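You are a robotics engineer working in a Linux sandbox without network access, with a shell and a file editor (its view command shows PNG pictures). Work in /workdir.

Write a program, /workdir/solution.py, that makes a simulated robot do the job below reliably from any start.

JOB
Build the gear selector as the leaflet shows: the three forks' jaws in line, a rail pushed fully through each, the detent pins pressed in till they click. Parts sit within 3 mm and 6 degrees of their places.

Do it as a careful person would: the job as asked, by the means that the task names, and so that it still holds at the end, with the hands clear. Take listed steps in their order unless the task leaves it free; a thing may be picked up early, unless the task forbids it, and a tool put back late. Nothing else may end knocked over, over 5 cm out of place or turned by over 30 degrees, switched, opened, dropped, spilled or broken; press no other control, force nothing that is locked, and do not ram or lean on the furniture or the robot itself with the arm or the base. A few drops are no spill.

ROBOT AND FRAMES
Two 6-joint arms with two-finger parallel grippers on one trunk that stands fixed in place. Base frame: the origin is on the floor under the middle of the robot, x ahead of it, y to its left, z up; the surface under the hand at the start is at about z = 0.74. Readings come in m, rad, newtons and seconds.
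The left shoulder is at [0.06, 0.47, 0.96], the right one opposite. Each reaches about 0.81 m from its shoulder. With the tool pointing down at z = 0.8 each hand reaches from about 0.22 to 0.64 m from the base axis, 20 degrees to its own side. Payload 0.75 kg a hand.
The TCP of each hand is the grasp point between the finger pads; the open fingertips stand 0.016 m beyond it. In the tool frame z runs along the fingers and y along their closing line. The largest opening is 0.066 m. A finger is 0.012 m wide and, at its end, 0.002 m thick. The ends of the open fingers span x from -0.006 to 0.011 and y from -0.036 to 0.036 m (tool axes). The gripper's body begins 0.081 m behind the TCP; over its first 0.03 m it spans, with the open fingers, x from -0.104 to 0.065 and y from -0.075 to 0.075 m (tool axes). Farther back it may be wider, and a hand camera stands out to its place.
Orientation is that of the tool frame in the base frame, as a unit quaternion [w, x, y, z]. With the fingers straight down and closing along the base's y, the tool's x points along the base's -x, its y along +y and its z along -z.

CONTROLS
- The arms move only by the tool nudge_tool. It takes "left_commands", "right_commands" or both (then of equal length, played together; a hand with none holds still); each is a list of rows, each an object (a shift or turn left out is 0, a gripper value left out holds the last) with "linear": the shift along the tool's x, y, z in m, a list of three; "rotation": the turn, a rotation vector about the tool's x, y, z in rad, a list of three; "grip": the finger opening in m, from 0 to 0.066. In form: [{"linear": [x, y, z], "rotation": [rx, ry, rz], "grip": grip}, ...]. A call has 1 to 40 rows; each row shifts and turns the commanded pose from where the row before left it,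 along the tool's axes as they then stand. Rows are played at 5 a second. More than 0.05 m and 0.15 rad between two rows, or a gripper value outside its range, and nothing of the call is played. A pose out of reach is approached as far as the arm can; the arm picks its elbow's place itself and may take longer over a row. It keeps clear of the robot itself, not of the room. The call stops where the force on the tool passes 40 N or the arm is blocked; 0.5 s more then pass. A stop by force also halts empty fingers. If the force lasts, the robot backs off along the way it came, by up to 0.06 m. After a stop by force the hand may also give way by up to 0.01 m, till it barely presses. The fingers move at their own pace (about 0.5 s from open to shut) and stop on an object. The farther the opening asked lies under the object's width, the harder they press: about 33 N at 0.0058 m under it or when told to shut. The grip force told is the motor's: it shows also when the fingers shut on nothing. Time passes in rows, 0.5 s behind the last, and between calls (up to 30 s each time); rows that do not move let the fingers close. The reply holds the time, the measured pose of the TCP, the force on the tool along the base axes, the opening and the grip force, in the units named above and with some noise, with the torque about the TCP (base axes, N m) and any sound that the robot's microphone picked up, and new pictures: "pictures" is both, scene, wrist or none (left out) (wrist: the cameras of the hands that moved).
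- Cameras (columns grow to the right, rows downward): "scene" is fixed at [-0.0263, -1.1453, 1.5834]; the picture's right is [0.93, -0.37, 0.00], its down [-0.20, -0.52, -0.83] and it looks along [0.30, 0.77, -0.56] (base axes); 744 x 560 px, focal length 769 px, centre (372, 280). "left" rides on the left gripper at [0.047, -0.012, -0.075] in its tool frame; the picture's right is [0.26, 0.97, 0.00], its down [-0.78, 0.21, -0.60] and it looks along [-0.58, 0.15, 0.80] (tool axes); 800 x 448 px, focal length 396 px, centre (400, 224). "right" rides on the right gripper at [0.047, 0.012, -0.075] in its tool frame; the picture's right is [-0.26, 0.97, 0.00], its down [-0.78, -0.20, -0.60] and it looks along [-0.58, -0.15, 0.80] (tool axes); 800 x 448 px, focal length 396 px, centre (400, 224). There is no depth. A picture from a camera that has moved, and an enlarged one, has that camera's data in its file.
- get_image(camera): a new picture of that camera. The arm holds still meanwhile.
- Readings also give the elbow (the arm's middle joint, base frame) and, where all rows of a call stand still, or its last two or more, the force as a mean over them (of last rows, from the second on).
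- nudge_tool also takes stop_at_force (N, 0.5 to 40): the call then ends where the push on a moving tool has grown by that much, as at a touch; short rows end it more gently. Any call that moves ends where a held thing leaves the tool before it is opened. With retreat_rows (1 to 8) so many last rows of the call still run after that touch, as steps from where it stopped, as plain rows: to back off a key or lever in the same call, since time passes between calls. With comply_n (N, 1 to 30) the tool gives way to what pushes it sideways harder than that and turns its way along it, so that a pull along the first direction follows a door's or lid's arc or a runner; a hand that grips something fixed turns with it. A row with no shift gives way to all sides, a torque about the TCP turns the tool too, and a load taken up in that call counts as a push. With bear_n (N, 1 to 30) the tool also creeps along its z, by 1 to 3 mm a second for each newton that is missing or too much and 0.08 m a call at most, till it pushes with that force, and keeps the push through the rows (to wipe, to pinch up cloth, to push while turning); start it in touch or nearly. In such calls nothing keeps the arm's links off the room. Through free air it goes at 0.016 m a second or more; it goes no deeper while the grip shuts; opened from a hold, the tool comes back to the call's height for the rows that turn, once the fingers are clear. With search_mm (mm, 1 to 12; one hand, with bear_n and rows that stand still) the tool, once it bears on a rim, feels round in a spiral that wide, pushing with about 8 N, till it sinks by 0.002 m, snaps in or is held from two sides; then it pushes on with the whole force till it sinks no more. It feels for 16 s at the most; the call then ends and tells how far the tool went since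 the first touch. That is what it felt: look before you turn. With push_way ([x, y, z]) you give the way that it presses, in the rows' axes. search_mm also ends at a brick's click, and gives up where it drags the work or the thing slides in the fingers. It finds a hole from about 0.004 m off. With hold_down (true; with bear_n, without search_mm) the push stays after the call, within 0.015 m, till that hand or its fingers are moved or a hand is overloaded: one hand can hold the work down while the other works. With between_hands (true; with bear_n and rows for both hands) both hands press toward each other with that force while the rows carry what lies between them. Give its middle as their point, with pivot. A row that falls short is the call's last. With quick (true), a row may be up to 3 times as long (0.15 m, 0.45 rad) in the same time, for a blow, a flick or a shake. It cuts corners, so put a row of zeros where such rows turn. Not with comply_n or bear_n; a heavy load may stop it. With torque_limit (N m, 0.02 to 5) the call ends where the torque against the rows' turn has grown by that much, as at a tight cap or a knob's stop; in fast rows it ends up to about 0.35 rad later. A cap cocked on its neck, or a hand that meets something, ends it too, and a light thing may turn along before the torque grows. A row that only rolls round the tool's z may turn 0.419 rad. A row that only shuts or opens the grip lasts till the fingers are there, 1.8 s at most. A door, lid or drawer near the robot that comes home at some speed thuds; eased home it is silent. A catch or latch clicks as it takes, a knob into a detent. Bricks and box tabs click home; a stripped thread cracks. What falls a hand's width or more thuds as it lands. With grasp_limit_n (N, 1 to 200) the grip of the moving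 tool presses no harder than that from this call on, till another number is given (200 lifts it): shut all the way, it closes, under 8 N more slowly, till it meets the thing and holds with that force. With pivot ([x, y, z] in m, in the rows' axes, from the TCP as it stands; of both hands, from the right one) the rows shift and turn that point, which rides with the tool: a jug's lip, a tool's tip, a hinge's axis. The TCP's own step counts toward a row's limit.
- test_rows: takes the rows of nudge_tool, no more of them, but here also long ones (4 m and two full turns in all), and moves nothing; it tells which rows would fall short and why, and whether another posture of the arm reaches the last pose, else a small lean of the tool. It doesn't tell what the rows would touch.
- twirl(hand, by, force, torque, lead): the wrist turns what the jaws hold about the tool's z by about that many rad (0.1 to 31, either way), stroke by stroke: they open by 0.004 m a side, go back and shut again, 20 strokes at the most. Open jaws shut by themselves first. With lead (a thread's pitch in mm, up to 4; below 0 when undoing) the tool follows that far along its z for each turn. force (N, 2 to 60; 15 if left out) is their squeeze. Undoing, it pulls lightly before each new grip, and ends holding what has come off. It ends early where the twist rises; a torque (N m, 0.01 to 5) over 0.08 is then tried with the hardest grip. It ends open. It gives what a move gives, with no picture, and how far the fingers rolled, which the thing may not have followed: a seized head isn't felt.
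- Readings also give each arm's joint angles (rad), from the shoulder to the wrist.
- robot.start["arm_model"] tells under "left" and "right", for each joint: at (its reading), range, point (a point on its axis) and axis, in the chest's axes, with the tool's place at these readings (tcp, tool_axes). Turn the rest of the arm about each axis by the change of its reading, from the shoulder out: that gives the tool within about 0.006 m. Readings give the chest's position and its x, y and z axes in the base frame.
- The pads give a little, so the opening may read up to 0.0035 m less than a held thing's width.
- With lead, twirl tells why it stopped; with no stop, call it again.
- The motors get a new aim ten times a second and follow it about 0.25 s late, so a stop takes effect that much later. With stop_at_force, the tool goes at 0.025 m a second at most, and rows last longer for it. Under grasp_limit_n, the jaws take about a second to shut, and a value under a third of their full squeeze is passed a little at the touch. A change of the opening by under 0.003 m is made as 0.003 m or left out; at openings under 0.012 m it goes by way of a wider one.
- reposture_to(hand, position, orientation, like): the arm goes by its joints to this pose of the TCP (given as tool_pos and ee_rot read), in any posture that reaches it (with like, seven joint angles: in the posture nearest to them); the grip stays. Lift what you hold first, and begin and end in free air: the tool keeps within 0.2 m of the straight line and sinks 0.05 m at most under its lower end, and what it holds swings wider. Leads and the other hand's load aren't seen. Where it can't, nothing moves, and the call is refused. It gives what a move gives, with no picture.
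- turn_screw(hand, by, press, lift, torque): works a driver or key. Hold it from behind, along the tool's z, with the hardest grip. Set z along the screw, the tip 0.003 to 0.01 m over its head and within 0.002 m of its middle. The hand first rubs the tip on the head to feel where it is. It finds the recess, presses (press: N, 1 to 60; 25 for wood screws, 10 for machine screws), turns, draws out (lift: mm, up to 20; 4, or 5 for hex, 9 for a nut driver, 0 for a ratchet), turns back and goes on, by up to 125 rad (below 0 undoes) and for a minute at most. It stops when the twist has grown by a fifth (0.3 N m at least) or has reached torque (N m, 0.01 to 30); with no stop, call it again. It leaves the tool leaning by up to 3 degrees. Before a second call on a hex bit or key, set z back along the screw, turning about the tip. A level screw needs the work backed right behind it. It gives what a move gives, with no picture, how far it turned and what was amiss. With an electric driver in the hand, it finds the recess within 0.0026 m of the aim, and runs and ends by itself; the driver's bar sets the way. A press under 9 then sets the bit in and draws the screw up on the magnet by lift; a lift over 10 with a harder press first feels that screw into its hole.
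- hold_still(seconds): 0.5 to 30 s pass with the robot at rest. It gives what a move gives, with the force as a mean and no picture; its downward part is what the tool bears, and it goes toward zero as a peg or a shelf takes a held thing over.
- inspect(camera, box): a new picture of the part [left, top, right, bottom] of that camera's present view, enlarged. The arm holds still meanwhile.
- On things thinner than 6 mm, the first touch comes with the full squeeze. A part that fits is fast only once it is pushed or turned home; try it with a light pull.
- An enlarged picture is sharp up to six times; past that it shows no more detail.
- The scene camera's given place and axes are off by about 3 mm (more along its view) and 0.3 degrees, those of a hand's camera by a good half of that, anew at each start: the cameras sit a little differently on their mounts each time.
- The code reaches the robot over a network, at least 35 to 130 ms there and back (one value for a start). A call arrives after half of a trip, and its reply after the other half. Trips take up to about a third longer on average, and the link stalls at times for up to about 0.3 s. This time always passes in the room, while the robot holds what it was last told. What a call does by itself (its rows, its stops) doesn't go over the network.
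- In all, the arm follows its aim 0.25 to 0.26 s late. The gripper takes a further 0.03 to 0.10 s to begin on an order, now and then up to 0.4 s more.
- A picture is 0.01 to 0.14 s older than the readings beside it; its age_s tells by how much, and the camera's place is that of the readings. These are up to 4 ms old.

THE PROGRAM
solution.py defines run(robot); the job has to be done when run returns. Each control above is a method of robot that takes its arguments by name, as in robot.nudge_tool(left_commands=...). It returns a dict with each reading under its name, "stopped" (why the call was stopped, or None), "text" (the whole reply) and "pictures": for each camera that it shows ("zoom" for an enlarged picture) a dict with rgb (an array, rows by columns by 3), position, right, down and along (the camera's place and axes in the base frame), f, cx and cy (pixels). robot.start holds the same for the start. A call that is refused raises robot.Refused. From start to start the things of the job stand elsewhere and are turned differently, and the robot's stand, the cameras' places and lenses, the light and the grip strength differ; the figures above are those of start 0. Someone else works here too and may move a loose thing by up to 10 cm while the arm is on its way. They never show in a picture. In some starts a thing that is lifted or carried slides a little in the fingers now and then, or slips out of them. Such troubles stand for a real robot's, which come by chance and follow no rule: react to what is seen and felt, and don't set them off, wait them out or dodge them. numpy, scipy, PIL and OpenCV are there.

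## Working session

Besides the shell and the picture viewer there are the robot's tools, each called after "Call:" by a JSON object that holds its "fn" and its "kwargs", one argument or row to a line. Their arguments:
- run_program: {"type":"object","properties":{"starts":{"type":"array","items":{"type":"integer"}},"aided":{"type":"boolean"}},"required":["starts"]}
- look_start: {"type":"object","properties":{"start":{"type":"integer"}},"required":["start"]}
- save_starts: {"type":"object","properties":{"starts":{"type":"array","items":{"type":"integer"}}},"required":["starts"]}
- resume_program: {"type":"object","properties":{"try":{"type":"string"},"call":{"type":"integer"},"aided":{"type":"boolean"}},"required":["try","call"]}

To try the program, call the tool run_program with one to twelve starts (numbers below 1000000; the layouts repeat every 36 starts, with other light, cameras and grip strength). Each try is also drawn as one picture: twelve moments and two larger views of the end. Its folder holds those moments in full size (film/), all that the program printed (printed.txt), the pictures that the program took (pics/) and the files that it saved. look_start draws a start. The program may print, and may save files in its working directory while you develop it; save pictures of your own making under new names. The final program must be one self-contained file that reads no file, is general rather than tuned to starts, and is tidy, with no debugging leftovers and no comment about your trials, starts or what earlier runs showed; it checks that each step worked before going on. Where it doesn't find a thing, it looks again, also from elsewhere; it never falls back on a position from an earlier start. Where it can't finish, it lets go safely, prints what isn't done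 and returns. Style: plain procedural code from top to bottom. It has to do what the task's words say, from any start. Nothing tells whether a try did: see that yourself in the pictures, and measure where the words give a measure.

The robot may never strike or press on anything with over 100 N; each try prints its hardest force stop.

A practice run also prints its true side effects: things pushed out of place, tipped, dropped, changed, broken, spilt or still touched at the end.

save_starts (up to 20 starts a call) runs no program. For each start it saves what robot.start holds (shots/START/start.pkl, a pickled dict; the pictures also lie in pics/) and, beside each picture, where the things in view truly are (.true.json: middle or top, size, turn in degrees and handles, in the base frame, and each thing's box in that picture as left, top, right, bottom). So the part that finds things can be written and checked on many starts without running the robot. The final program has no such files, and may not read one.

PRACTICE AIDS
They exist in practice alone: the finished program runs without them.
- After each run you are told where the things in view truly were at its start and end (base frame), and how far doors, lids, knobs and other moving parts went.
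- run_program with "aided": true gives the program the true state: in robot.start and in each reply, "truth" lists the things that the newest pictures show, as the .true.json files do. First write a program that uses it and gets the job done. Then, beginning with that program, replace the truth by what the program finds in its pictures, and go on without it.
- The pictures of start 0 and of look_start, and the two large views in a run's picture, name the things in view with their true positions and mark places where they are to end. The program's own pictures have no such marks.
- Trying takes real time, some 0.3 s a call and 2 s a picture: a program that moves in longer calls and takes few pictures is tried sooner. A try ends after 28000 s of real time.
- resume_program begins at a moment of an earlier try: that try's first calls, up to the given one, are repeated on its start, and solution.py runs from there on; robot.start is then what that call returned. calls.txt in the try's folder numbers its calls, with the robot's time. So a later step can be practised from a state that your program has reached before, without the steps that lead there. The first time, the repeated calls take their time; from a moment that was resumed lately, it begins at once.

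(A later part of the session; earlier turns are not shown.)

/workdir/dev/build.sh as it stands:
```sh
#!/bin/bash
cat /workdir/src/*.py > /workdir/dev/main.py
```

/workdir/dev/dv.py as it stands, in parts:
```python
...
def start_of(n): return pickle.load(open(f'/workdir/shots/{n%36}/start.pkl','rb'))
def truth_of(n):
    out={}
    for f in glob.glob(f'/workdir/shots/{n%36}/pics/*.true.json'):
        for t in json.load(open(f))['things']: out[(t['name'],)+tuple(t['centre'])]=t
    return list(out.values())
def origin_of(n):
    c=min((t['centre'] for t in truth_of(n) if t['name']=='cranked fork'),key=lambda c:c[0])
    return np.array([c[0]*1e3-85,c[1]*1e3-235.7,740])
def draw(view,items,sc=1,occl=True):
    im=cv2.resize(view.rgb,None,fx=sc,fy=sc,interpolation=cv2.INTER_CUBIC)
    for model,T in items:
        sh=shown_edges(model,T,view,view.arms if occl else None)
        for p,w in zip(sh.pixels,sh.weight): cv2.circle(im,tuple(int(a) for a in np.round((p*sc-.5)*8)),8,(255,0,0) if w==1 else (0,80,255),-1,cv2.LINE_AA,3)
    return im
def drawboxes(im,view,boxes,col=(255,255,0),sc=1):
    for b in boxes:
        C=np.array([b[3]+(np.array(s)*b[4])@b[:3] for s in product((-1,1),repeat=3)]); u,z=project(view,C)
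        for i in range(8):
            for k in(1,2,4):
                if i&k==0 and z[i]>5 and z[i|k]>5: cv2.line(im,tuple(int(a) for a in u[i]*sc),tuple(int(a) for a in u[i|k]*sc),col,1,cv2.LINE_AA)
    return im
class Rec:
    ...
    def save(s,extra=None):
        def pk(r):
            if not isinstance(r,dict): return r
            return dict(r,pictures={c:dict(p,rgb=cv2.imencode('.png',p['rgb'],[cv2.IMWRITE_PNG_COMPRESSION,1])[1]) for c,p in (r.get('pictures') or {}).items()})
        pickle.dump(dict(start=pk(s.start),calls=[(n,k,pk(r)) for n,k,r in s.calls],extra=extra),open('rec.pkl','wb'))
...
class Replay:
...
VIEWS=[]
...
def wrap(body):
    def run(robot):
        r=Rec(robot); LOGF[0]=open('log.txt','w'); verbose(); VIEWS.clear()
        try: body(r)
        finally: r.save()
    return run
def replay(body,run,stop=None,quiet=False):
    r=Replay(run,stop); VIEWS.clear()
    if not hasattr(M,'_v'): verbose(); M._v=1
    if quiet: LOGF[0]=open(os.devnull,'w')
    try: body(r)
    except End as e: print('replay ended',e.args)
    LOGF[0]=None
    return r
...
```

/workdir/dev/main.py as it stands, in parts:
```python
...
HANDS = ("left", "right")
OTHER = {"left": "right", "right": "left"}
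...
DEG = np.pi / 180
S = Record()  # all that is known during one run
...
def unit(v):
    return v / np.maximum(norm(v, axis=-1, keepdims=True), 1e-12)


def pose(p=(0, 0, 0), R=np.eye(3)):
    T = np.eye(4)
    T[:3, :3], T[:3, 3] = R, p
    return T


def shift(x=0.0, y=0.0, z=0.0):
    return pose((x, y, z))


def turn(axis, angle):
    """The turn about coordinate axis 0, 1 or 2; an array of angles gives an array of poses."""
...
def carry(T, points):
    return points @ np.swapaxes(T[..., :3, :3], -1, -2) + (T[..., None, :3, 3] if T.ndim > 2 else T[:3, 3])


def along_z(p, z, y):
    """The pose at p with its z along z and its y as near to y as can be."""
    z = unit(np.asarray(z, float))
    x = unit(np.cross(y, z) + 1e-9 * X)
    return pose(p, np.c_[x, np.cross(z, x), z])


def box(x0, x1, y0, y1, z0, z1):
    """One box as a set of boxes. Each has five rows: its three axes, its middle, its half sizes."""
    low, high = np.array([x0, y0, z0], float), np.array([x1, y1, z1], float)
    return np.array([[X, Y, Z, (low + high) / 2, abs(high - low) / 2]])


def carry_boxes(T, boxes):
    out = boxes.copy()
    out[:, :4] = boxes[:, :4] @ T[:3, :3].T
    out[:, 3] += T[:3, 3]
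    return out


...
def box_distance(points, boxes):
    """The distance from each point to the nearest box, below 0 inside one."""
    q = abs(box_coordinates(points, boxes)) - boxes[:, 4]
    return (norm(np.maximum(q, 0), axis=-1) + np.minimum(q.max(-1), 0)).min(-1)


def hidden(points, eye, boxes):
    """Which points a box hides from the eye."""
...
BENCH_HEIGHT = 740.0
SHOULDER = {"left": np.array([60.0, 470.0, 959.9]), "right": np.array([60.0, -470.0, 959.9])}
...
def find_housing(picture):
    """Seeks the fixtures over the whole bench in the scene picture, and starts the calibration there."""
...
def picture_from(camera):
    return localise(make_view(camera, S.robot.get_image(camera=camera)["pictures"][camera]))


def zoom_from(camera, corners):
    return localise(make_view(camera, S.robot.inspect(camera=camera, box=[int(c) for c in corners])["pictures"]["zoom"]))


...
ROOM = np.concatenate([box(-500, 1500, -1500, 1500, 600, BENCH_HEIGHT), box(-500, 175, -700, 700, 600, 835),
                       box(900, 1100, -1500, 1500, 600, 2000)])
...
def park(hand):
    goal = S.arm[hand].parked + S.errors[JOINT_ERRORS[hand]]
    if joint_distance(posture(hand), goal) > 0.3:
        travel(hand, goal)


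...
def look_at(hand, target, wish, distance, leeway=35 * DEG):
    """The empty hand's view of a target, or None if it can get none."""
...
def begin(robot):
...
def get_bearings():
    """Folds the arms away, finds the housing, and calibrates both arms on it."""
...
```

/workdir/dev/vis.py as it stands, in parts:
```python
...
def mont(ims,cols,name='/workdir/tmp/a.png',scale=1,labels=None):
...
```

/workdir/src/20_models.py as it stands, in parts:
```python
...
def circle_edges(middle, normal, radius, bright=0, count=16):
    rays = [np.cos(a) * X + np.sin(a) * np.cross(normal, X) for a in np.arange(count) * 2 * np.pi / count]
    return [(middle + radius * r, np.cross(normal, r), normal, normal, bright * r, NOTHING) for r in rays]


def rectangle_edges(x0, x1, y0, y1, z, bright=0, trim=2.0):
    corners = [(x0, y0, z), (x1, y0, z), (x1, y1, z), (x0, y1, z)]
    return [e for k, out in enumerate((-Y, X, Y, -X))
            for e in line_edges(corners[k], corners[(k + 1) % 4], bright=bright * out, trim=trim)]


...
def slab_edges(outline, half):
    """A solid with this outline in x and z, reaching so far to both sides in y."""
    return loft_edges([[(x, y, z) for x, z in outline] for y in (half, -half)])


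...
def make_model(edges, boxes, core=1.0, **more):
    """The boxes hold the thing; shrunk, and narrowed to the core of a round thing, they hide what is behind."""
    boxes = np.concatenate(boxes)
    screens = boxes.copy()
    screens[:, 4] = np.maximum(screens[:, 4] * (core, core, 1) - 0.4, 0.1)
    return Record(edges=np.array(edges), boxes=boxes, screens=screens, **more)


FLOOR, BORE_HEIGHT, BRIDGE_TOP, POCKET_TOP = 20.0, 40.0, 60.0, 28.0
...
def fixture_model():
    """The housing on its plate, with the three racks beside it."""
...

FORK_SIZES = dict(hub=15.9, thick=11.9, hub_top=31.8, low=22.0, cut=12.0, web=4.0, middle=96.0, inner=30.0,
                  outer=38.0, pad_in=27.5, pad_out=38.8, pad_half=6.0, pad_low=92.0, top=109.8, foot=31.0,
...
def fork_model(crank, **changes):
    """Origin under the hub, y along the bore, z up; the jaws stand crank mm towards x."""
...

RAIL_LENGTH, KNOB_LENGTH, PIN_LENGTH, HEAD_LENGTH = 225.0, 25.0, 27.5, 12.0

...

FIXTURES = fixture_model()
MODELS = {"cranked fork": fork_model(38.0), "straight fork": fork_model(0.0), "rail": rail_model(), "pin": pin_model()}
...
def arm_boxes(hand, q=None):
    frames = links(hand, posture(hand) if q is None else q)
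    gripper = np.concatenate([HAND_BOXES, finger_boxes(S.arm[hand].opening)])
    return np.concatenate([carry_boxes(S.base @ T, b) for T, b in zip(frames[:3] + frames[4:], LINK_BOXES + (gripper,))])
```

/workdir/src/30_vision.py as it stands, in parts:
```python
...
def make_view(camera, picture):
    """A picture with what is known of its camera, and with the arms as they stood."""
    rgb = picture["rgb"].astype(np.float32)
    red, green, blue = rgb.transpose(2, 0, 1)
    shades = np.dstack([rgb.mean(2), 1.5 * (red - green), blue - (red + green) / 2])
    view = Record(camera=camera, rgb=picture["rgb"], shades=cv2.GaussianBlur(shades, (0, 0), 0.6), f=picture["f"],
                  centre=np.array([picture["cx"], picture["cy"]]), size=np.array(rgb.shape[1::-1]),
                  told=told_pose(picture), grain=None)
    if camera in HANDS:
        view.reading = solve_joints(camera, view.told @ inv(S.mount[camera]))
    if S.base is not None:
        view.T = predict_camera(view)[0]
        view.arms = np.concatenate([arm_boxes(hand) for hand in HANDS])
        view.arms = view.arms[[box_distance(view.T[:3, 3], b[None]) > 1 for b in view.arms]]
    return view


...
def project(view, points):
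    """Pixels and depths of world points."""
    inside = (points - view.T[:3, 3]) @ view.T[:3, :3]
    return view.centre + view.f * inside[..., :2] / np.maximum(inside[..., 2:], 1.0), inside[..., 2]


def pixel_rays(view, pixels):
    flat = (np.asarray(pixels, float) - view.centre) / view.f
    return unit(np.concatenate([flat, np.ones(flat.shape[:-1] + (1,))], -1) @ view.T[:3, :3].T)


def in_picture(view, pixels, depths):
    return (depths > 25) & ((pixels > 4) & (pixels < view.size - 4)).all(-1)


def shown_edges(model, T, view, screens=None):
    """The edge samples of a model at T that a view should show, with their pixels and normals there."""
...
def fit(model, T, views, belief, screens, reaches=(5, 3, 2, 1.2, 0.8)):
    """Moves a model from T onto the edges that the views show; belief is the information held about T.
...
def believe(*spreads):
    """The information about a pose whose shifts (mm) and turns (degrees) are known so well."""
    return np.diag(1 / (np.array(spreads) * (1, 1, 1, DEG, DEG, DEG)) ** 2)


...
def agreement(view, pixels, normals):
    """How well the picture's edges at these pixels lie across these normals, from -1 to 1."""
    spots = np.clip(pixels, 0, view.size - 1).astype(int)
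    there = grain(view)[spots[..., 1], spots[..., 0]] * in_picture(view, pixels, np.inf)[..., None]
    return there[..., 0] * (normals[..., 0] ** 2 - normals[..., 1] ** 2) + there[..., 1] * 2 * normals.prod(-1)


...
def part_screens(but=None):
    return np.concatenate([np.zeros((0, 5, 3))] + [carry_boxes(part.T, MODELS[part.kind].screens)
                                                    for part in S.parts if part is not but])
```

View /workdir/tmp/a.png

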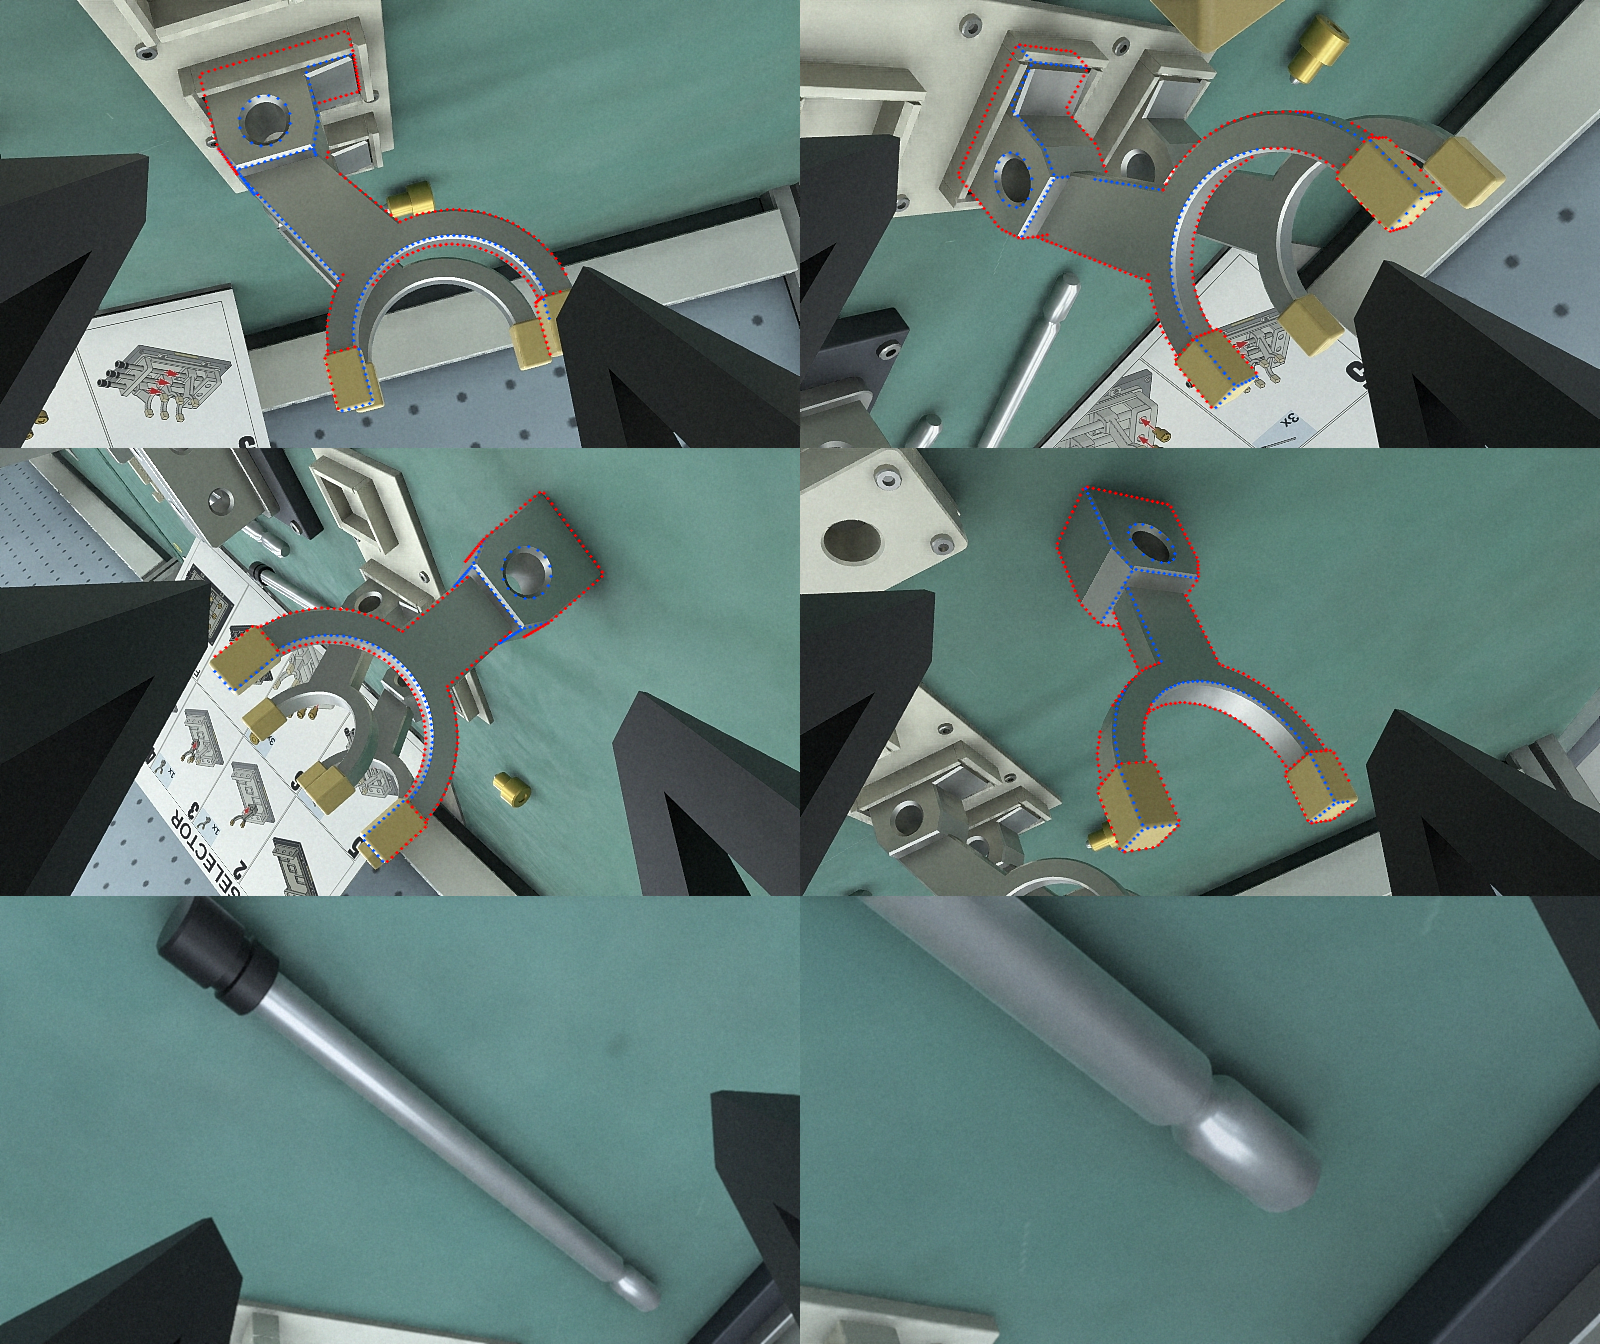

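```bash
cd /workdir/src && python3 - <<'E'
s=open('20_models.py').read()
i=s.index("FORK_SIZES ="); j=s.index("RAIL_LENGTH, KNOB_LENGTH")
s=s[:i]+'''def fork_model(crank):
    """Origin under the hub, y along the bore, z up; the jaws stand crank mm towards x."""
    edges = slab_edges([(-15.9, 0), (15.9, 0), (15.9, 23.7), (12, 32), (-12, 32), (-15.9, 23.7)], 11.6)
    boxes = [box(-16, 16, -11.7, 11.7, 0, 24), box(-12, 12, -11.7, 11.7, 24, 32)]
    for side in (-1, 1):
        edges += circle_edges(np.array([0, side * 11.6, BORE_HEIGHT - FLOOR]), side * Y, 7.8)
        x0, x1 = sorted((crank + side * 28.2, crank + side * 38.8))
        edges += slab_edges([(x0, 92.4), (x1, 92.4), (x1, 109.9), (x0, 109.9)], 6.0)
        boxes.append(box(x0, x1, -6, 6, 92.4, 110))
    arc = np.linspace(-84, 84, 13) * DEG
    edges += slab_edges([(crank + r * np.sin(a), 96.1 - r * np.cos(a)) for r, angles in ((38, arc), (30, arc[::-1])) for a in angles], 5.0)
    boxes += [carry_boxes(shift(crank, 0, 96.1) @ turn(1, -a), box(-8, 8, -5, 5, -38, -30)) for a in arc[1::2]]
    if crank:
        edges += slab_edges([(-12, 32), (12.5, 32), (31.3, 58.7), (9.5, 71.7)], 5.0)
        edges += slab_edges([(15.9, 0), (31, 0), (31, 7.2), (15.9, 7.2)], 11.6)
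        boxes += [carry_boxes(shift(0.5, 0, 32) @ turn(1, 30 * DEG), box(-11, 11, -5, 5, -5, 38)), box(16, 31, -11.7, 11.7, 0, 7.2)]
    else:
        edges += slab_edges([(-10.8, 32), (10.8, 32), (10.8, 61), (-10.8, 61)], 5.0)
        boxes.append(box(-10.8, 10.8, -5, 5, 32, 62))
    edges = np.array(edges)
    outside = [box_distance(edges[:, 0] + edges[:, k], np.concatenate(boxes)) > 0.1 for k in (2, 3)]
    return make_model(edges[outside[0] & outside[1]], boxes, round=False, middle=np.array([crank / 2, 0, 55]))


'''+s[j:]
s=s.replace('''FIXTURES = fixture_model()''','''def leaflet_model():
    """Origin in the middle of the card's lower edge, x away from the reader."""
    lean = turn(1, LEAN)
    edges = np.array(rectangle_edges(-148.5, 148.5, -210, 210, 0, trim=5))[::2]
    card = lean @ shift(z=148.5) @ turn(1, -90 * DEG)
    edges = edges @ card[:3, :3].T
    edges[:, 0] += card[:3, 3]
    return make_model(edges, [carry_boxes(lean, box(-2, 40, -213, 213, 0, 300)), box(30, 193, -200, 200, 0, 60)])


LEAN = 27 * DEG
LEAFLET = leaflet_model()
FIXTURES = fixture_model()''')
open('20_models.py','w').write(s)
E
/workdir/dev/build.sh; cd ../dev; sed -i 's/235.7,740/235.5,740/' dv.py; cat > t17.py <<'E'
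from dv import *
import x3
r=replay(x3.body,'013',quiet=True)
o=origin_of(4); L=pose(np.array([786,-160,740])-o)@turn(2,-13*DEG)@shift(-96)
ims=[]
for k in(0,9,17):
    v=VIEWS[k]; ims.append(drawboxes(drawboxes(draw(v,[(LEAFLET,L)]),v,carry_boxes(S.base,np.concatenate([box(0,175,-700,700,740,835),box(900,905,-700,700,740,800)]))),v,v.arms[[0,1,2,3,4,5,6,7]] if k==0 else [],(0,255,255)))
for n in(0,20,9):
    st=start_of(n); begin(Replay(start=st)); v=find_housing(st['pictures']['scene'])
    ims.append(drawboxes(drawboxes(v.rgb.copy(),v,carry_boxes(S.base,np.concatenate([box(0,175,-700,700,740,835),box(900,905,-700,700,740,800)]))),v,np.concatenate([arm_boxes(h)[:8] for h in HANDS]),(0,255,255)))
mont(ims,3,scale=.82)
for n in range(36):
    for t in truth_of(n):
        if t['name']=='leaflet': print(n,t['centre'],t['yaw'],t['size'],end='; ')
E
python3 t17.py
```

```text
view 47 scene q 0.69 n 2263 corr 6.4mm 0.27deg
view 48 scene q 0.54 n 2149 corr 6.9mm 0.10deg
view 49 scene q 0.59 n 1454 corr 5.3mm 0.18deg
5 [0.75, -0.128, 0.873] -90.0 [0.42, 0.193, 0.265]; 10 [0.739, -0.107, 0.873] -102.0 [0.42, 0.193, 0.265]; 12 [0.735, 0.132, 0.873] -98.0 [0.42, 0.193, 0.265]; 20 [0.743, 0.036, 0.873] -92.0 [0.42, 0.193, 0.265]; 21 [0.658, -0.267, 0.873] -91.0 [0.42, 0.193, 0.265]; 26 [0.736, -0.114, 0.873] -89.0 [0.42, 0.193, 0.265]; 29 [0.727, -0.236, 0.873] -92.0 [0.42, 0.193, 0.265]; 33 [0.738, -0.076, 0.873] -93.0 [0.42, 0.193, 0.265]; 34 [0.73, 0.043, 0.873] -93.0 [0.42, 0.193, 0.265]; 
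```

View /workdir/tmp/a.png

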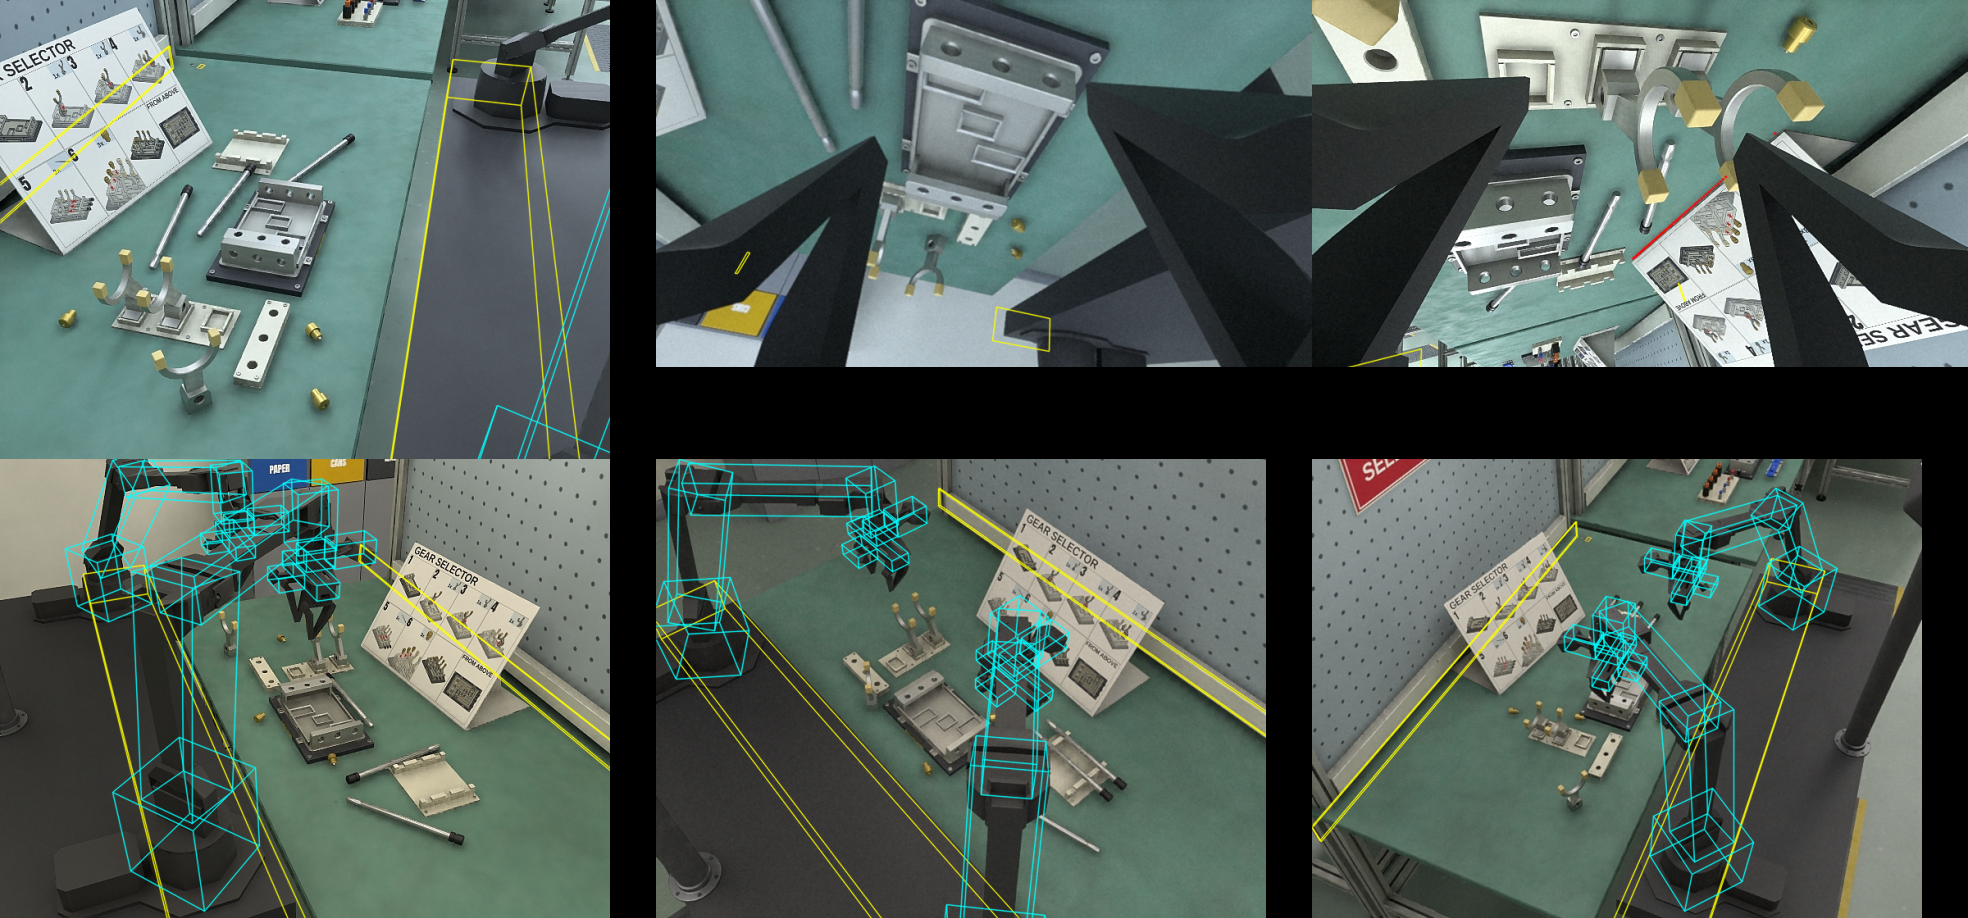

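```bash
cd /workdir/src && sed -i 's/box(-2, 40, -213, 213, 0, 300)/box(1, 40, -213, 213, 0, 300)/' 20_models.py && cat > 60_find.py <<'E'
# ------------------------------------------------------------------------------------- finding the parts

WANTED = {"cranked fork": 2, "straight fork": 1, "rail": 3, "pin": 3}
BENCH_AREA = np.array([(205, -660), (860, 660)])
GOOD_FIT = 0.3


def on_bench(points):
    flat = carry(inv(S.base), points)[..., :2]
    return ((flat > BENCH_AREA[0]) & (flat < BENCH_AREA[1])).all(-1)


def rays_down_to(view, pixels, height):
    """Where the rays through pixels come down to a height; far away for those that never do."""
    rays = pixel_rays(view, pixels)
    return view.T[:3, 3] + rays * ((height - view.T[2, 3]) / np.minimum(rays[..., 2], -0.05))[..., None]


def colour_maps(view):
    """Which pixels show the bench and what is on it, and which of those are yellow or black."""
    if view.maps is None:
        grid = np.stack(np.meshgrid(*(np.arange(3, size, 6) for size in view.size)), -1)
        ground = rays_down_to(view, grid, 0).reshape(-1, 3)
        eye = view.T[:3, 3]

        def spread(cells):
            cells = cv2.dilate(cells.reshape(grid.shape[:2]).astype(np.uint8), np.ones((2, 2)))
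            return cv2.resize(cells, tuple(view.size), interpolation=cv2.INTER_NEAREST) > 0

        free = ~spread(hidden(ground, eye, view.arms))
        plate = spread(hidden(ground + Z, eye, FIXTURES.boxes[:1]))
        rgb = cv2.GaussianBlur(view.rgb, (0, 0), 1.0) / S.white.get(view.camera, np.ones(3)) + 3
        red, green, blue = rgb.transpose(2, 0, 1)
        bench = free & ~plate & spread(on_bench(ground))
        level = np.median(rgb[bench].mean(1)) if bench.any() else 100
        yellow = (np.minimum(red, green) - blue > 0.16 * (red + blue)) & (red > 0.97 * green) & (red > 0.45 * level)
        black = (rgb.mean(2) < 0.6 * level) & (green < 1.15 * red + 3)
        view.maps = Record(free=free, yellow=yellow & free, black=black & free, plate=plate)
    return view.maps


def balance_white(views):
    """Takes each camera's colour cast from the grey metal of the housing."""
    spots = np.array([(x, y, z) for x in range(-50, 51, 5) for y, z in ((-95, 54.8), (88, 60.1), (-80, FLOOR), (0, FLOOR), (45, FLOOR))])
    colours = {}
    for view in views:
        pixels, depths = project(view, spots)
        seen = in_picture(view, pixels, depths) & ~hidden(spots, view.T[:3, 3], view.arms)
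        colours.setdefault(view.camera, []).extend(view.rgb[tuple(pixels[seen, ::-1].astype(int).T)] + 1.0)
    S.white = {camera: 3 * np.median(found / np.sum(found, 1, keepdims=True), 0) for camera, found in colours.items() if len(found) > 20}


def find_spots(views, colour, size):
    """Places in space at which the views agree on a patch of this colour and about this size, best first."""
    lines = []
    for view in views:
        maps = colour_maps(view)
        mask = getattr(maps, colour) & ~(maps.plate & (colour == "black"))
        _, _, stats, middles = cv2.connectedComponentsWithStats(cv2.morphologyEx(mask.astype(np.uint8), cv2.MORPH_OPEN, np.ones((2, 2))))
        for area, middle in zip(stats[1:, 4], middles[1:] + 0.5):
            line = rays_down_to(view, middle, np.arange(4.0, 140.0, 2.0))
            share = area / (size * view.f / project(view, line)[1]) ** 2
            line = line[on_bench(line) & (share > 0.15) & (share < 3.5) & (box_distance(line, FIXTURES.boxes) > 2)]
            if len(line):
                lines.append(line)
    if not lines:
        return []
    points = np.concatenate(lines)
    votes = np.zeros(len(points))
    for view in views:
        maps = colour_maps(view)
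        pixels, depths = project(view, points)
        seen = in_picture(view, pixels, depths)
        at = tuple(pixels[seen, ::-1].astype(int).T)
        inside = cv2.distanceTransform(getattr(maps, colour).astype(np.uint8), cv2.DIST_L2, 3)[at] * depths[seen] / view.f
        votes[seen] += maps.free[at] * np.where(inside > 0, 0.5 + np.minimum(inside / size * 1.2, 0.5), -0.5)
    votes -= 0.002 * points[:, 2]
    ends = np.cumsum([len(line) for line in lines])
    best = [end - len(line) + votes[end - len(line):end].argmax() for line, end in zip(lines, ends)]
    spots = []
    for k in sorted(best, key=lambda k: -votes[k]):
        if votes[k] > 0.5 and all(norm(points[k] - spot) > 10 for spot in spots):
            spots.append(points[k])
    return spots


def guesses_for_forks(first, second):
    for kind, crank in (("cranked fork", 38), ("straight fork", 0)):
        for a, b in ((first, second), (second, first))[:1 + bool(crank)]:
            upright = along_z((a + b) / 2, b - a, np.cross(b - a, Z)) @ turn(1, -90 * DEG)
            for roll in np.arange(0, 360, 10) * DEG:
                yield kind, upright @ turn(0, roll) @ shift(-crank, 0, -101)


def guesses_for_pin(spot):
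    ways = [(np.cos(a), np.sin(a), rise) for a in np.arange(0, 360, 15) * DEG for rise in (0, -0.3)] + [Z, -Z]
    return [("pin", along_z(spot, way, np.cross(Z, way) + 1e-6 * Y) @ shift(z=-10)) for way in ways]


def guesses_for_rail(spot):
    for a, height in product(np.arange(0, 360, 2) * DEG, sorted({6, 20, round(spot[2])})):
        way = np.array([np.cos(a), np.sin(a), (height - spot[2]) / 210])
        yield "rail", along_z(spot, way, np.cross(Z, way)) @ shift(z=-KNOB_LENGTH / 2)


def gap_under(kind, T, but=None):
    """How far a part at T is from touching anything; below 0 if it would be inside something."""
    others = [carry_boxes(part.T, MODELS[part.kind].screens) for part in S.parts if part is not but]
    return box_distance(carry(T, MODELS[kind].edges[::3, 0]), np.concatenate([FIXTURES.boxes, carry_boxes(S.base, ROOM[:1])] + others)).min()


def fit_part(kind, T, views, belief, but=None, reaches=(4, 2.5, 1.5, 1.0, 0.8)):
    screens = np.concatenate([FIXTURES.screens, part_screens(but)])
    if S.leaflet is not None:
        screens = np.concatenate([screens, carry_boxes(S.leaflet, LEAFLET.screens)])
    if MODELS[kind].round:
        belief = belief + np.diag([0, 0, 0, 0, 0, 1e8])
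    return fit(MODELS[kind], T, views, belief, screens, reaches)


def best_guess(guesses, spot, views):
    """Fits the few guesses that agree best with the sharpest views of a spot, and gives the best fit."""
    def sharpness(view):
        pixel, depth = project(view, spot)
        seen = in_picture(view, pixel, depth) and colour_maps(view).free[int(pixel[1]), int(pixel[0])]
        return view.f / depth if seen else 0

    sharp = [view for view in sorted(views, key=sharpness, reverse=True)[:6] if sharpness(view) > 0]
    scored = []
    for kind, T in guesses:
        if carry(T, MODELS[kind].edges[::20, 0])[:, 2].min() > -9:
            shown = [shown_edges(MODELS[kind], T, view) for view in sharp]
            score = sum(agreement(view, s.pixels, s.normals) @ s.weight for view, s in zip(sharp, shown))
            scored.append((score / (20 + sum(s.weight.sum() for s in shown)), kind, T))
    fits = []
    for _, kind, T in sorted(scored, key=lambda entry: -entry[0])[:3]:
        result = fit_part(kind, T, views, believe(5, 5, 5, 10, 10, 10), reaches=(6, 4, 2.5, 1.5, 1.0, 0.8))
        if result.count > 25 and abs(gap_under(kind, result.T)) < 3.5:
            fits.append(Record(kind=kind, T=result.T, quality=result.quality, done=False))
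    return max(fits, key=lambda part: part.quality, default=None)


def missing(*kinds):
    return sum(WANTED[kind] - sum(part.kind == kind for part in S.parts) for kind in kinds or WANTED)


def detect_parts(views):
    """Adds the parts that the views show and that aren't known yet."""
    def unexplained(spot):
        return all(box_distance(spot, carry_boxes(part.T, MODELS[part.kind].boxes)) > 4 for part in S.parts)

    def take(candidates):
        for part, spot in sorted((c for c in candidates if c[0] is not None), key=lambda c: -c[0].quality):
            if part.quality > GOOD_FIT and missing(part.kind) and unexplained(spot):
                S.parts.append(part)

    if missing("cranked fork", "straight fork", "pin"):
        yellow = [spot for spot in find_spots(views, "yellow", 16) if unexplained(spot)][:16]
        if missing("cranked fork", "straight fork"):
            take([(best_guess(guesses_for_forks(a, b), (a + b) / 2, views), a) for k, a in enumerate(yellow)
                  for b in yellow[:k] if abs(norm(a - b) - 67) < 6])
        if missing("pin"):
            take([(best_guess(guesses_for_pin(spot), spot, views), spot) for spot in yellow if unexplained(spot)])
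    if missing("rail"):
        black = [spot for spot in find_spots(views, "black", 21) if unexplained(spot) and spot[2] < 80][:6]
        take([(best_guess(guesses_for_rail(spot), spot, views), spot) for spot in black])


def find_leaflet(views):
    """The pose of the standing leaflet, or None."""
    shifts = np.array([(x, y, 0) for x in np.arange(480, 790, 4.0) for y in np.arange(-450, 451, 4.0)]) @ S.base[:3, :3].T
    best = (0, None)
    for yaw in np.arange(-24, 25, 2) * DEG:
        T, score = S.base @ shift(z=BENCH_HEIGHT) @ turn(2, yaw), 0
        for view, edge in product(views, LEAFLET.edges[::6]):
            points = carry(T, edge[0]) + shifts
            pixels = project(view, points)[0]
            normals = unit(project(view, points + T[:3, :3] @ edge[1])[0] - pixels)[:, ::-1] * (1, -1)
            score = score + agreement(view, pixels, normals)
        if score.max() > best[0]:
            best = (score.max(), pose(shifts[score.argmax()]) @ T)
    return best[1]


def times_seen(points, views):
    """In how many views each point shows sharply enough for a part to be found there."""
    counts = np.zeros(len(points))
    for view in views:
        pixels, depths = project(view, points)
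        counts += (in_picture(view, pixels, depths) & (view.f / np.maximum(depths, 1) > 0.75)
                   & ~hidden(points, view.T[:3, 3], np.concatenate([view.arms, FIXTURES.screens, part_screens()])))
    return counts


def scene_tiles():
    """Enlarged scene pictures that together show the bench."""
    view = picture_from("scene")
    corners = project(view, carry(S.base, np.array([(x, y, BENCH_HEIGHT + z) for x in (230, 720) for y in (-500, 500) for z in (0, 110)])))[0]
    low, high = np.maximum(corners.min(0), 0), np.minimum(corners.max(0), view.size)
    return [zoom_from("scene", [*(low + (high - low) * start), *(low + (high - low) * (np.array(start) + 0.55))])
            for start in product((0, 0.45), repeat=2)]


def look_where_unseen(views, tried):
    """A hand's view of the stretch of bench that the views have shown least; None when there is none left."""
    points = carry(S.base, np.array([(x, y, BENCH_HEIGHT + 10) for x in range(240, 721, 30) for y in range(-540, 541, 30)], float))
    if S.leaflet is not None:
        points = points[box_distance(points, carry_boxes(S.leaflet, LEAFLET.boxes)) > 10]
    lack = np.maximum(3 - times_seen(points, views), 0) ** 2
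    while True:
        worth = np.exp(-(norm(points[:, None] - points, axis=2) / 110) ** 2) @ lack
        for target in tried:
            worth *= 1 - np.exp(-(norm(points - target, axis=1) / 70) ** 2)
        if worth.max() < 3:
            return None
        target = points[worth.argmax()]
        tried.append(target)
        hand = nearer_hand(target)
        park(OTHER[hand])
        view = look_at(hand, target, Z + 0.4 * np.array([np.cos(2.4 * len(tried)), np.sin(2.4 * len(tried)), 0]), 340, 45 * DEG)
        if view is not None:
            return view


def nearer_hand(point):
    return min(HANDS, key=lambda hand: norm(carry(S.base, SHOULDER[hand]) - point))


E
sed -i 's/told=told_pose(picture), grain=None)/told=told_pose(picture), grain=None, maps=None)/' 30_vision.py; /workdir/dev/build.sh
cat > /workdir/dev/x4.py <<'E'
from dv import *
def body(robot):
    begin(robot); S.views=get_bearings(); S.views+=scene_tiles(); tried=[]; S.first=len(S.views)
    for i in range(8):
        v=look_where_unseen(S.views,tried)
        if v is None: break
        S.views.append(v)
E
cat > /workdir/solution.py <<'E'
import sys; sys.path.insert(0,'/workdir/dev')
import dv, x4
run=dv.wrap(x4.body)
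E
```

```text
(no output)
```

Call:
{"fn": "run_program", "kwargs": {
  "starts": [0,8,10,14,21,29]
}}

```text
start 0: the program ran to its end; ended at 162 s after 55 calls; force stops 0; side effects: none; picture: runs/014_start0/film.png
truly, at the start (base frame, m): cranked fork middle [0.505, 0.126, 0.799], turned 0.0 degrees; straight fork middle [0.321, 0.251, 0.795], turned -167.0 degrees; cranked fork middle [0.565, 0.126, 0.799], turned 0.0 degrees; shift rail middle [0.515, -0.061, 0.747], turned 93.0 degrees; shift rail middle [0.446, -0.444, 0.747], turned -50.0 degrees; shift rail middle [0.508, -0.3, 0.75], turned -173.0 degrees; detent pin middle [0.304, -0.05, 0.749], turned 27.0 degrees; detent pin middle [0.47, 0.264, 0.749], turned -72.0 degrees; detent pin middle [0.393, -0.249, 0.749], turned -13.0 degrees
truly, at the end (base frame, m): cranked fork middle [0.505, 0.126, 0.799], turned 0.0 degrees; straight fork middle [0.321, 0.251, 0.795], turned -167.0 degrees; cranked fork middle [0.565, 0.126, 0.799], turned 0.0 degrees; shift rail middle [0.515, -0.061, 0.747], turned 93.0 degrees; shift rail middle [0.446, -0.444, 0.747], turned -50.0 degrees; shift rail middle [0.508, -0.3, 0.75], turned -173.0 degrees; detent pin middle [0.304, -0.05, 0.749], turned 27.0 degrees; detent pin middle [0.47, 0.264, 0.749], turned -72.0 degrees; detent pin middle [0.393, -0.249, 0.749], turned -13.0 degrees; leaflet middle [0.775, -0.036, 0.873], turned -83.0 degrees

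start 8: the program ran to its end; ended at 186 s after 58 calls; force stops 0; side effects: none; picture: runs/014_start8/film.png
truly, at the start (base frame, m): cranked fork middle [0.505, 0.125, 0.799], turned 0.0 degrees; straight fork middle [0.527, 0.007, 0.795], turned 107.0 degrees; cranked fork middle [0.565, 0.125, 0.799], turned 0.0 degrees; shift rail middle [0.508, -0.381, 0.762], turned -90.0 degrees; shift rail middle [0.55, -0.381, 0.762], turned -90.0 degrees; shift rail middle [0.385, -0.309, 0.754], turned -70.0 degrees; detent pin middle [0.548, -0.182, 0.749], turned -37.0 degrees; detent pin middle [0.423, 0.133, 0.753], turned 95.0 degrees; detent pin middle [0.422, 0.187, 0.749], turned -119.0 degrees
truly, at the end (base frame, m): cranked fork middle [0.505, 0.125, 0.799], turned 0.0 degrees; straight fork middle [0.527, 0.007, 0.795], turned 107.0 degrees; cranked fork middle [0.565, 0.125, 0.799], turned 0.0 degrees; shift rail middle [0.508, -0.381, 0.762], turned -90.0 degrees; shift rail middle [0.55, -0.381, 0.762], turned -90.0 degrees; shift rail middle [0.385, -0.309, 0.754], turned -70.0 degrees; detent pin middle [0.548, -0.182, 0.749], turned -37.0 degrees; detent pin middle [0.423, 0.133, 0.753], turned 95.0 degrees; detent pin middle [0.422, 0.187, 0.749], turned -119.0 degrees; leaflet middle [0.774, -0.133, 0.873], turned -77.0 degrees

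start 10: the program ran to its end; ended at 179 s after 55 calls; force stops 0; side effects: none; picture: runs/014_start10/film.png
truly, at the start (base frame, m): cranked fork middle [0.455, 0.125, 0.799], turned 0.0 degrees; straight fork middle [0.349, 0.204, 0.769], turned -161.0 degrees; cranked fork middle [0.515, 0.125, 0.799], turned 0.0 degrees; shift rail middle [0.363, -0.358, 0.747], turned 97.0 degrees; shift rail middle [0.416, -0.349, 0.747], turned -87.0 degrees; shift rail middle [0.567, -0.358, 0.747], turned 93.0 degrees; detent pin middle [0.278, 0.197, 0.749], turned -153.0 degrees; detent pin middle [0.468, -0.098, 0.749], turned 154.0 degrees; detent pin middle [0.571, -0.091, 0.749], turned 84.0 degrees; leaflet middle [0.739, -0.107, 0.873], turned -102.0 degrees
truly, at the end (base frame, m): cranked fork middle [0.455, 0.125, 0.799], turned 0.0 degrees; straight fork middle [0.349, 0.204, 0.769], turned -161.0 degrees; cranked fork middle [0.515, 0.125, 0.799], turned 0.0 degrees; shift rail middle [0.363, -0.358, 0.747], turned 97.0 degrees; shift rail middle [0.416, -0.349, 0.747], turned -87.0 degrees; shift rail middle [0.567, -0.358, 0.747], turned 93.0 degrees; detent pin middle [0.278, 0.197, 0.749], turned -153.0 degrees; detent pin middle [0.468, -0.098, 0.749], turned 154.0 degrees; detent pin middle [0.571, -0.091, 0.749], turned 84.0 degrees; leaflet middle [0.739, -0.107, 0.873], turned -102.0 degrees

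start 14: the program ran to its end; ended at 174 s after 55 calls; force stops 0; side effects: none; picture: runs/014_start14/film.png
truly, at the start (base frame, m): cranked fork middle [0.505, 0.076, 0.799], turned 0.0 degrees; straight fork middle [0.56, -0.174, 0.795], turned 10.0 degrees; cranked fork middle [0.565, 0.076, 0.799], turned 0.0 degrees; shift rail middle [0.431, -0.276, 0.758], turned -1.0 degrees; shift rail middle [0.44, -0.368, 0.75], turned -34.0 degrees; shift rail middle [0.592, -0.43, 0.762], turned -90.0 degrees; detent pin middle [0.61, 0.161, 0.749], turned 149.0 degrees; detent pin middle [0.553, -0.013, 0.749], turned -36.0 degrees; detent pin middle [0.327, -0.217, 0.749], turned -24.0 degrees
truly, at the end (base frame, m): cranked fork middle [0.505, 0.076, 0.799], turned 0.0 degrees; straight fork middle [0.56, -0.174, 0.795], turned 10.0 degrees; cranked fork middle [0.565, 0.076, 0.799], turned 0.0 degrees; shift rail middle [0.431, -0.276, 0.758], turned -1.0 degrees; shift rail middle [0.44, -0.368, 0.75], turned -34.0 degrees; shift rail middle [0.592, -0.43, 0.762], turned -90.0 degrees; detent pin middle [0.61, 0.161, 0.749], turned 149.0 degrees; detent pin middle [0.553, -0.013, 0.749], turned -36.0 degrees; detent pin middle [0.327, -0.217, 0.749], turned -24.0 degrees; leaflet middle [0.751, -0.191, 0.873], turned -89.0 degrees

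start 21: the program ran to its end; ended at 162 s after 55 calls; force stops 0; side effects: none; picture: runs/014_start21/film.png
truly, at the start (base frame, m): cranked fork middle [0.405, 0.075, 0.799], turned 0.0 degrees; straight fork middle [0.434, -0.128, 0.795], turned -42.0 degrees; cranked fork middle [0.465, 0.075, 0.799], turned 0.0 degrees; shift rail middle [0.365, -0.5, 0.75], turned -114.0 degrees; shift rail middle [0.45, -0.431, 0.762], turned -90.0 degrees; shift rail middle [0.492, -0.431, 0.762], turned -90.0 degrees; detent pin middle [0.431, -0.046, 0.749], turned 52.0 degrees; detent pin middle [0.395, 0.205, 0.749], turned 101.0 degrees; detent pin middle [0.29, -0.299, 0.749], turned 137.0 degrees; leaflet middle [0.658, -0.267, 0.873], turned -91.0 degrees
truly, at the end (base frame, m): cranked fork middle [0.405, 0.075, 0.799], turned 0.0 degrees; straight fork middle [0.434, -0.128, 0.795], turned -42.0 degrees; cranked fork middle [0.465, 0.075, 0.799], turned 0.0 degrees; shift rail middle [0.365, -0.5, 0.75], turned -114.0 degrees; shift rail middle [0.45, -0.431, 0.762], turned -90.0 degrees; shift rail middle [0.492, -0.431, 0.762], turned -90.0 degrees; detent pin middle [0.431, -0.046, 0.749], turned 52.0 degrees; detent pin middle [0.395, 0.205, 0.749], turned 101.0 degrees; detent pin middle [0.29, -0.299, 0.749], turned 137.0 degrees; leaflet middle [0.658, -0.267, 0.873], turned -91.0 degrees

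start 29: the program ran to its end; ended at 151 s after 54 calls; force stops 0; side effects: none; picture: runs/014_start29/film.png
truly, at the start (base frame, m): cranked fork middle [0.505, 0.075, 0.799], turned 0.0 degrees; straight fork middle [0.699, 0.057, 0.795], turned -10.0 degrees; cranked fork middle [0.565, 0.075, 0.799], turned 0.0 degrees; shift rail middle [0.508, -0.431, 0.762], turned -90.0 degrees; shift rail middle [0.55, -0.431, 0.762], turned -90.0 degrees; shift rail middle [0.403, -0.384, 0.753], turned 68.0 degrees; detent pin middle [0.297, -0.178, 0.749], turned 132.0 degrees; detent pin middle [0.586, -0.198, 0.749], turned 173.0 degrees; detent pin middle [0.341, 0.115, 0.749], turned 55.0 degrees; leaflet middle [0.727, -0.236, 0.873], turned -92.0 degrees
truly, at the end (base frame, m): cranked fork middle [0.505, 0.075, 0.799], turned 0.0 degrees; straight fork middle [0.699, 0.057, 0.795], turned -10.0 degrees; cranked fork middle [0.565, 0.075, 0.799], turned 0.0 degrees; shift rail middle [0.508, -0.431, 0.762], turned -90.0 degrees; shift rail middle [0.55, -0.431, 0.762], turned -90.0 degrees; shift rail middle [0.403, -0.384, 0.753], turned 68.0 degrees; detent pin middle [0.297, -0.178, 0.749], turned 132.0 degrees; detent pin middle [0.586, -0.198, 0.749], turned 173.0 degrees; detent pin middle [0.341, 0.115, 0.749], turned 55.0 degrees; leaflet middle [0.727, -0.236, 0.873], turned -92.0 degrees
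```

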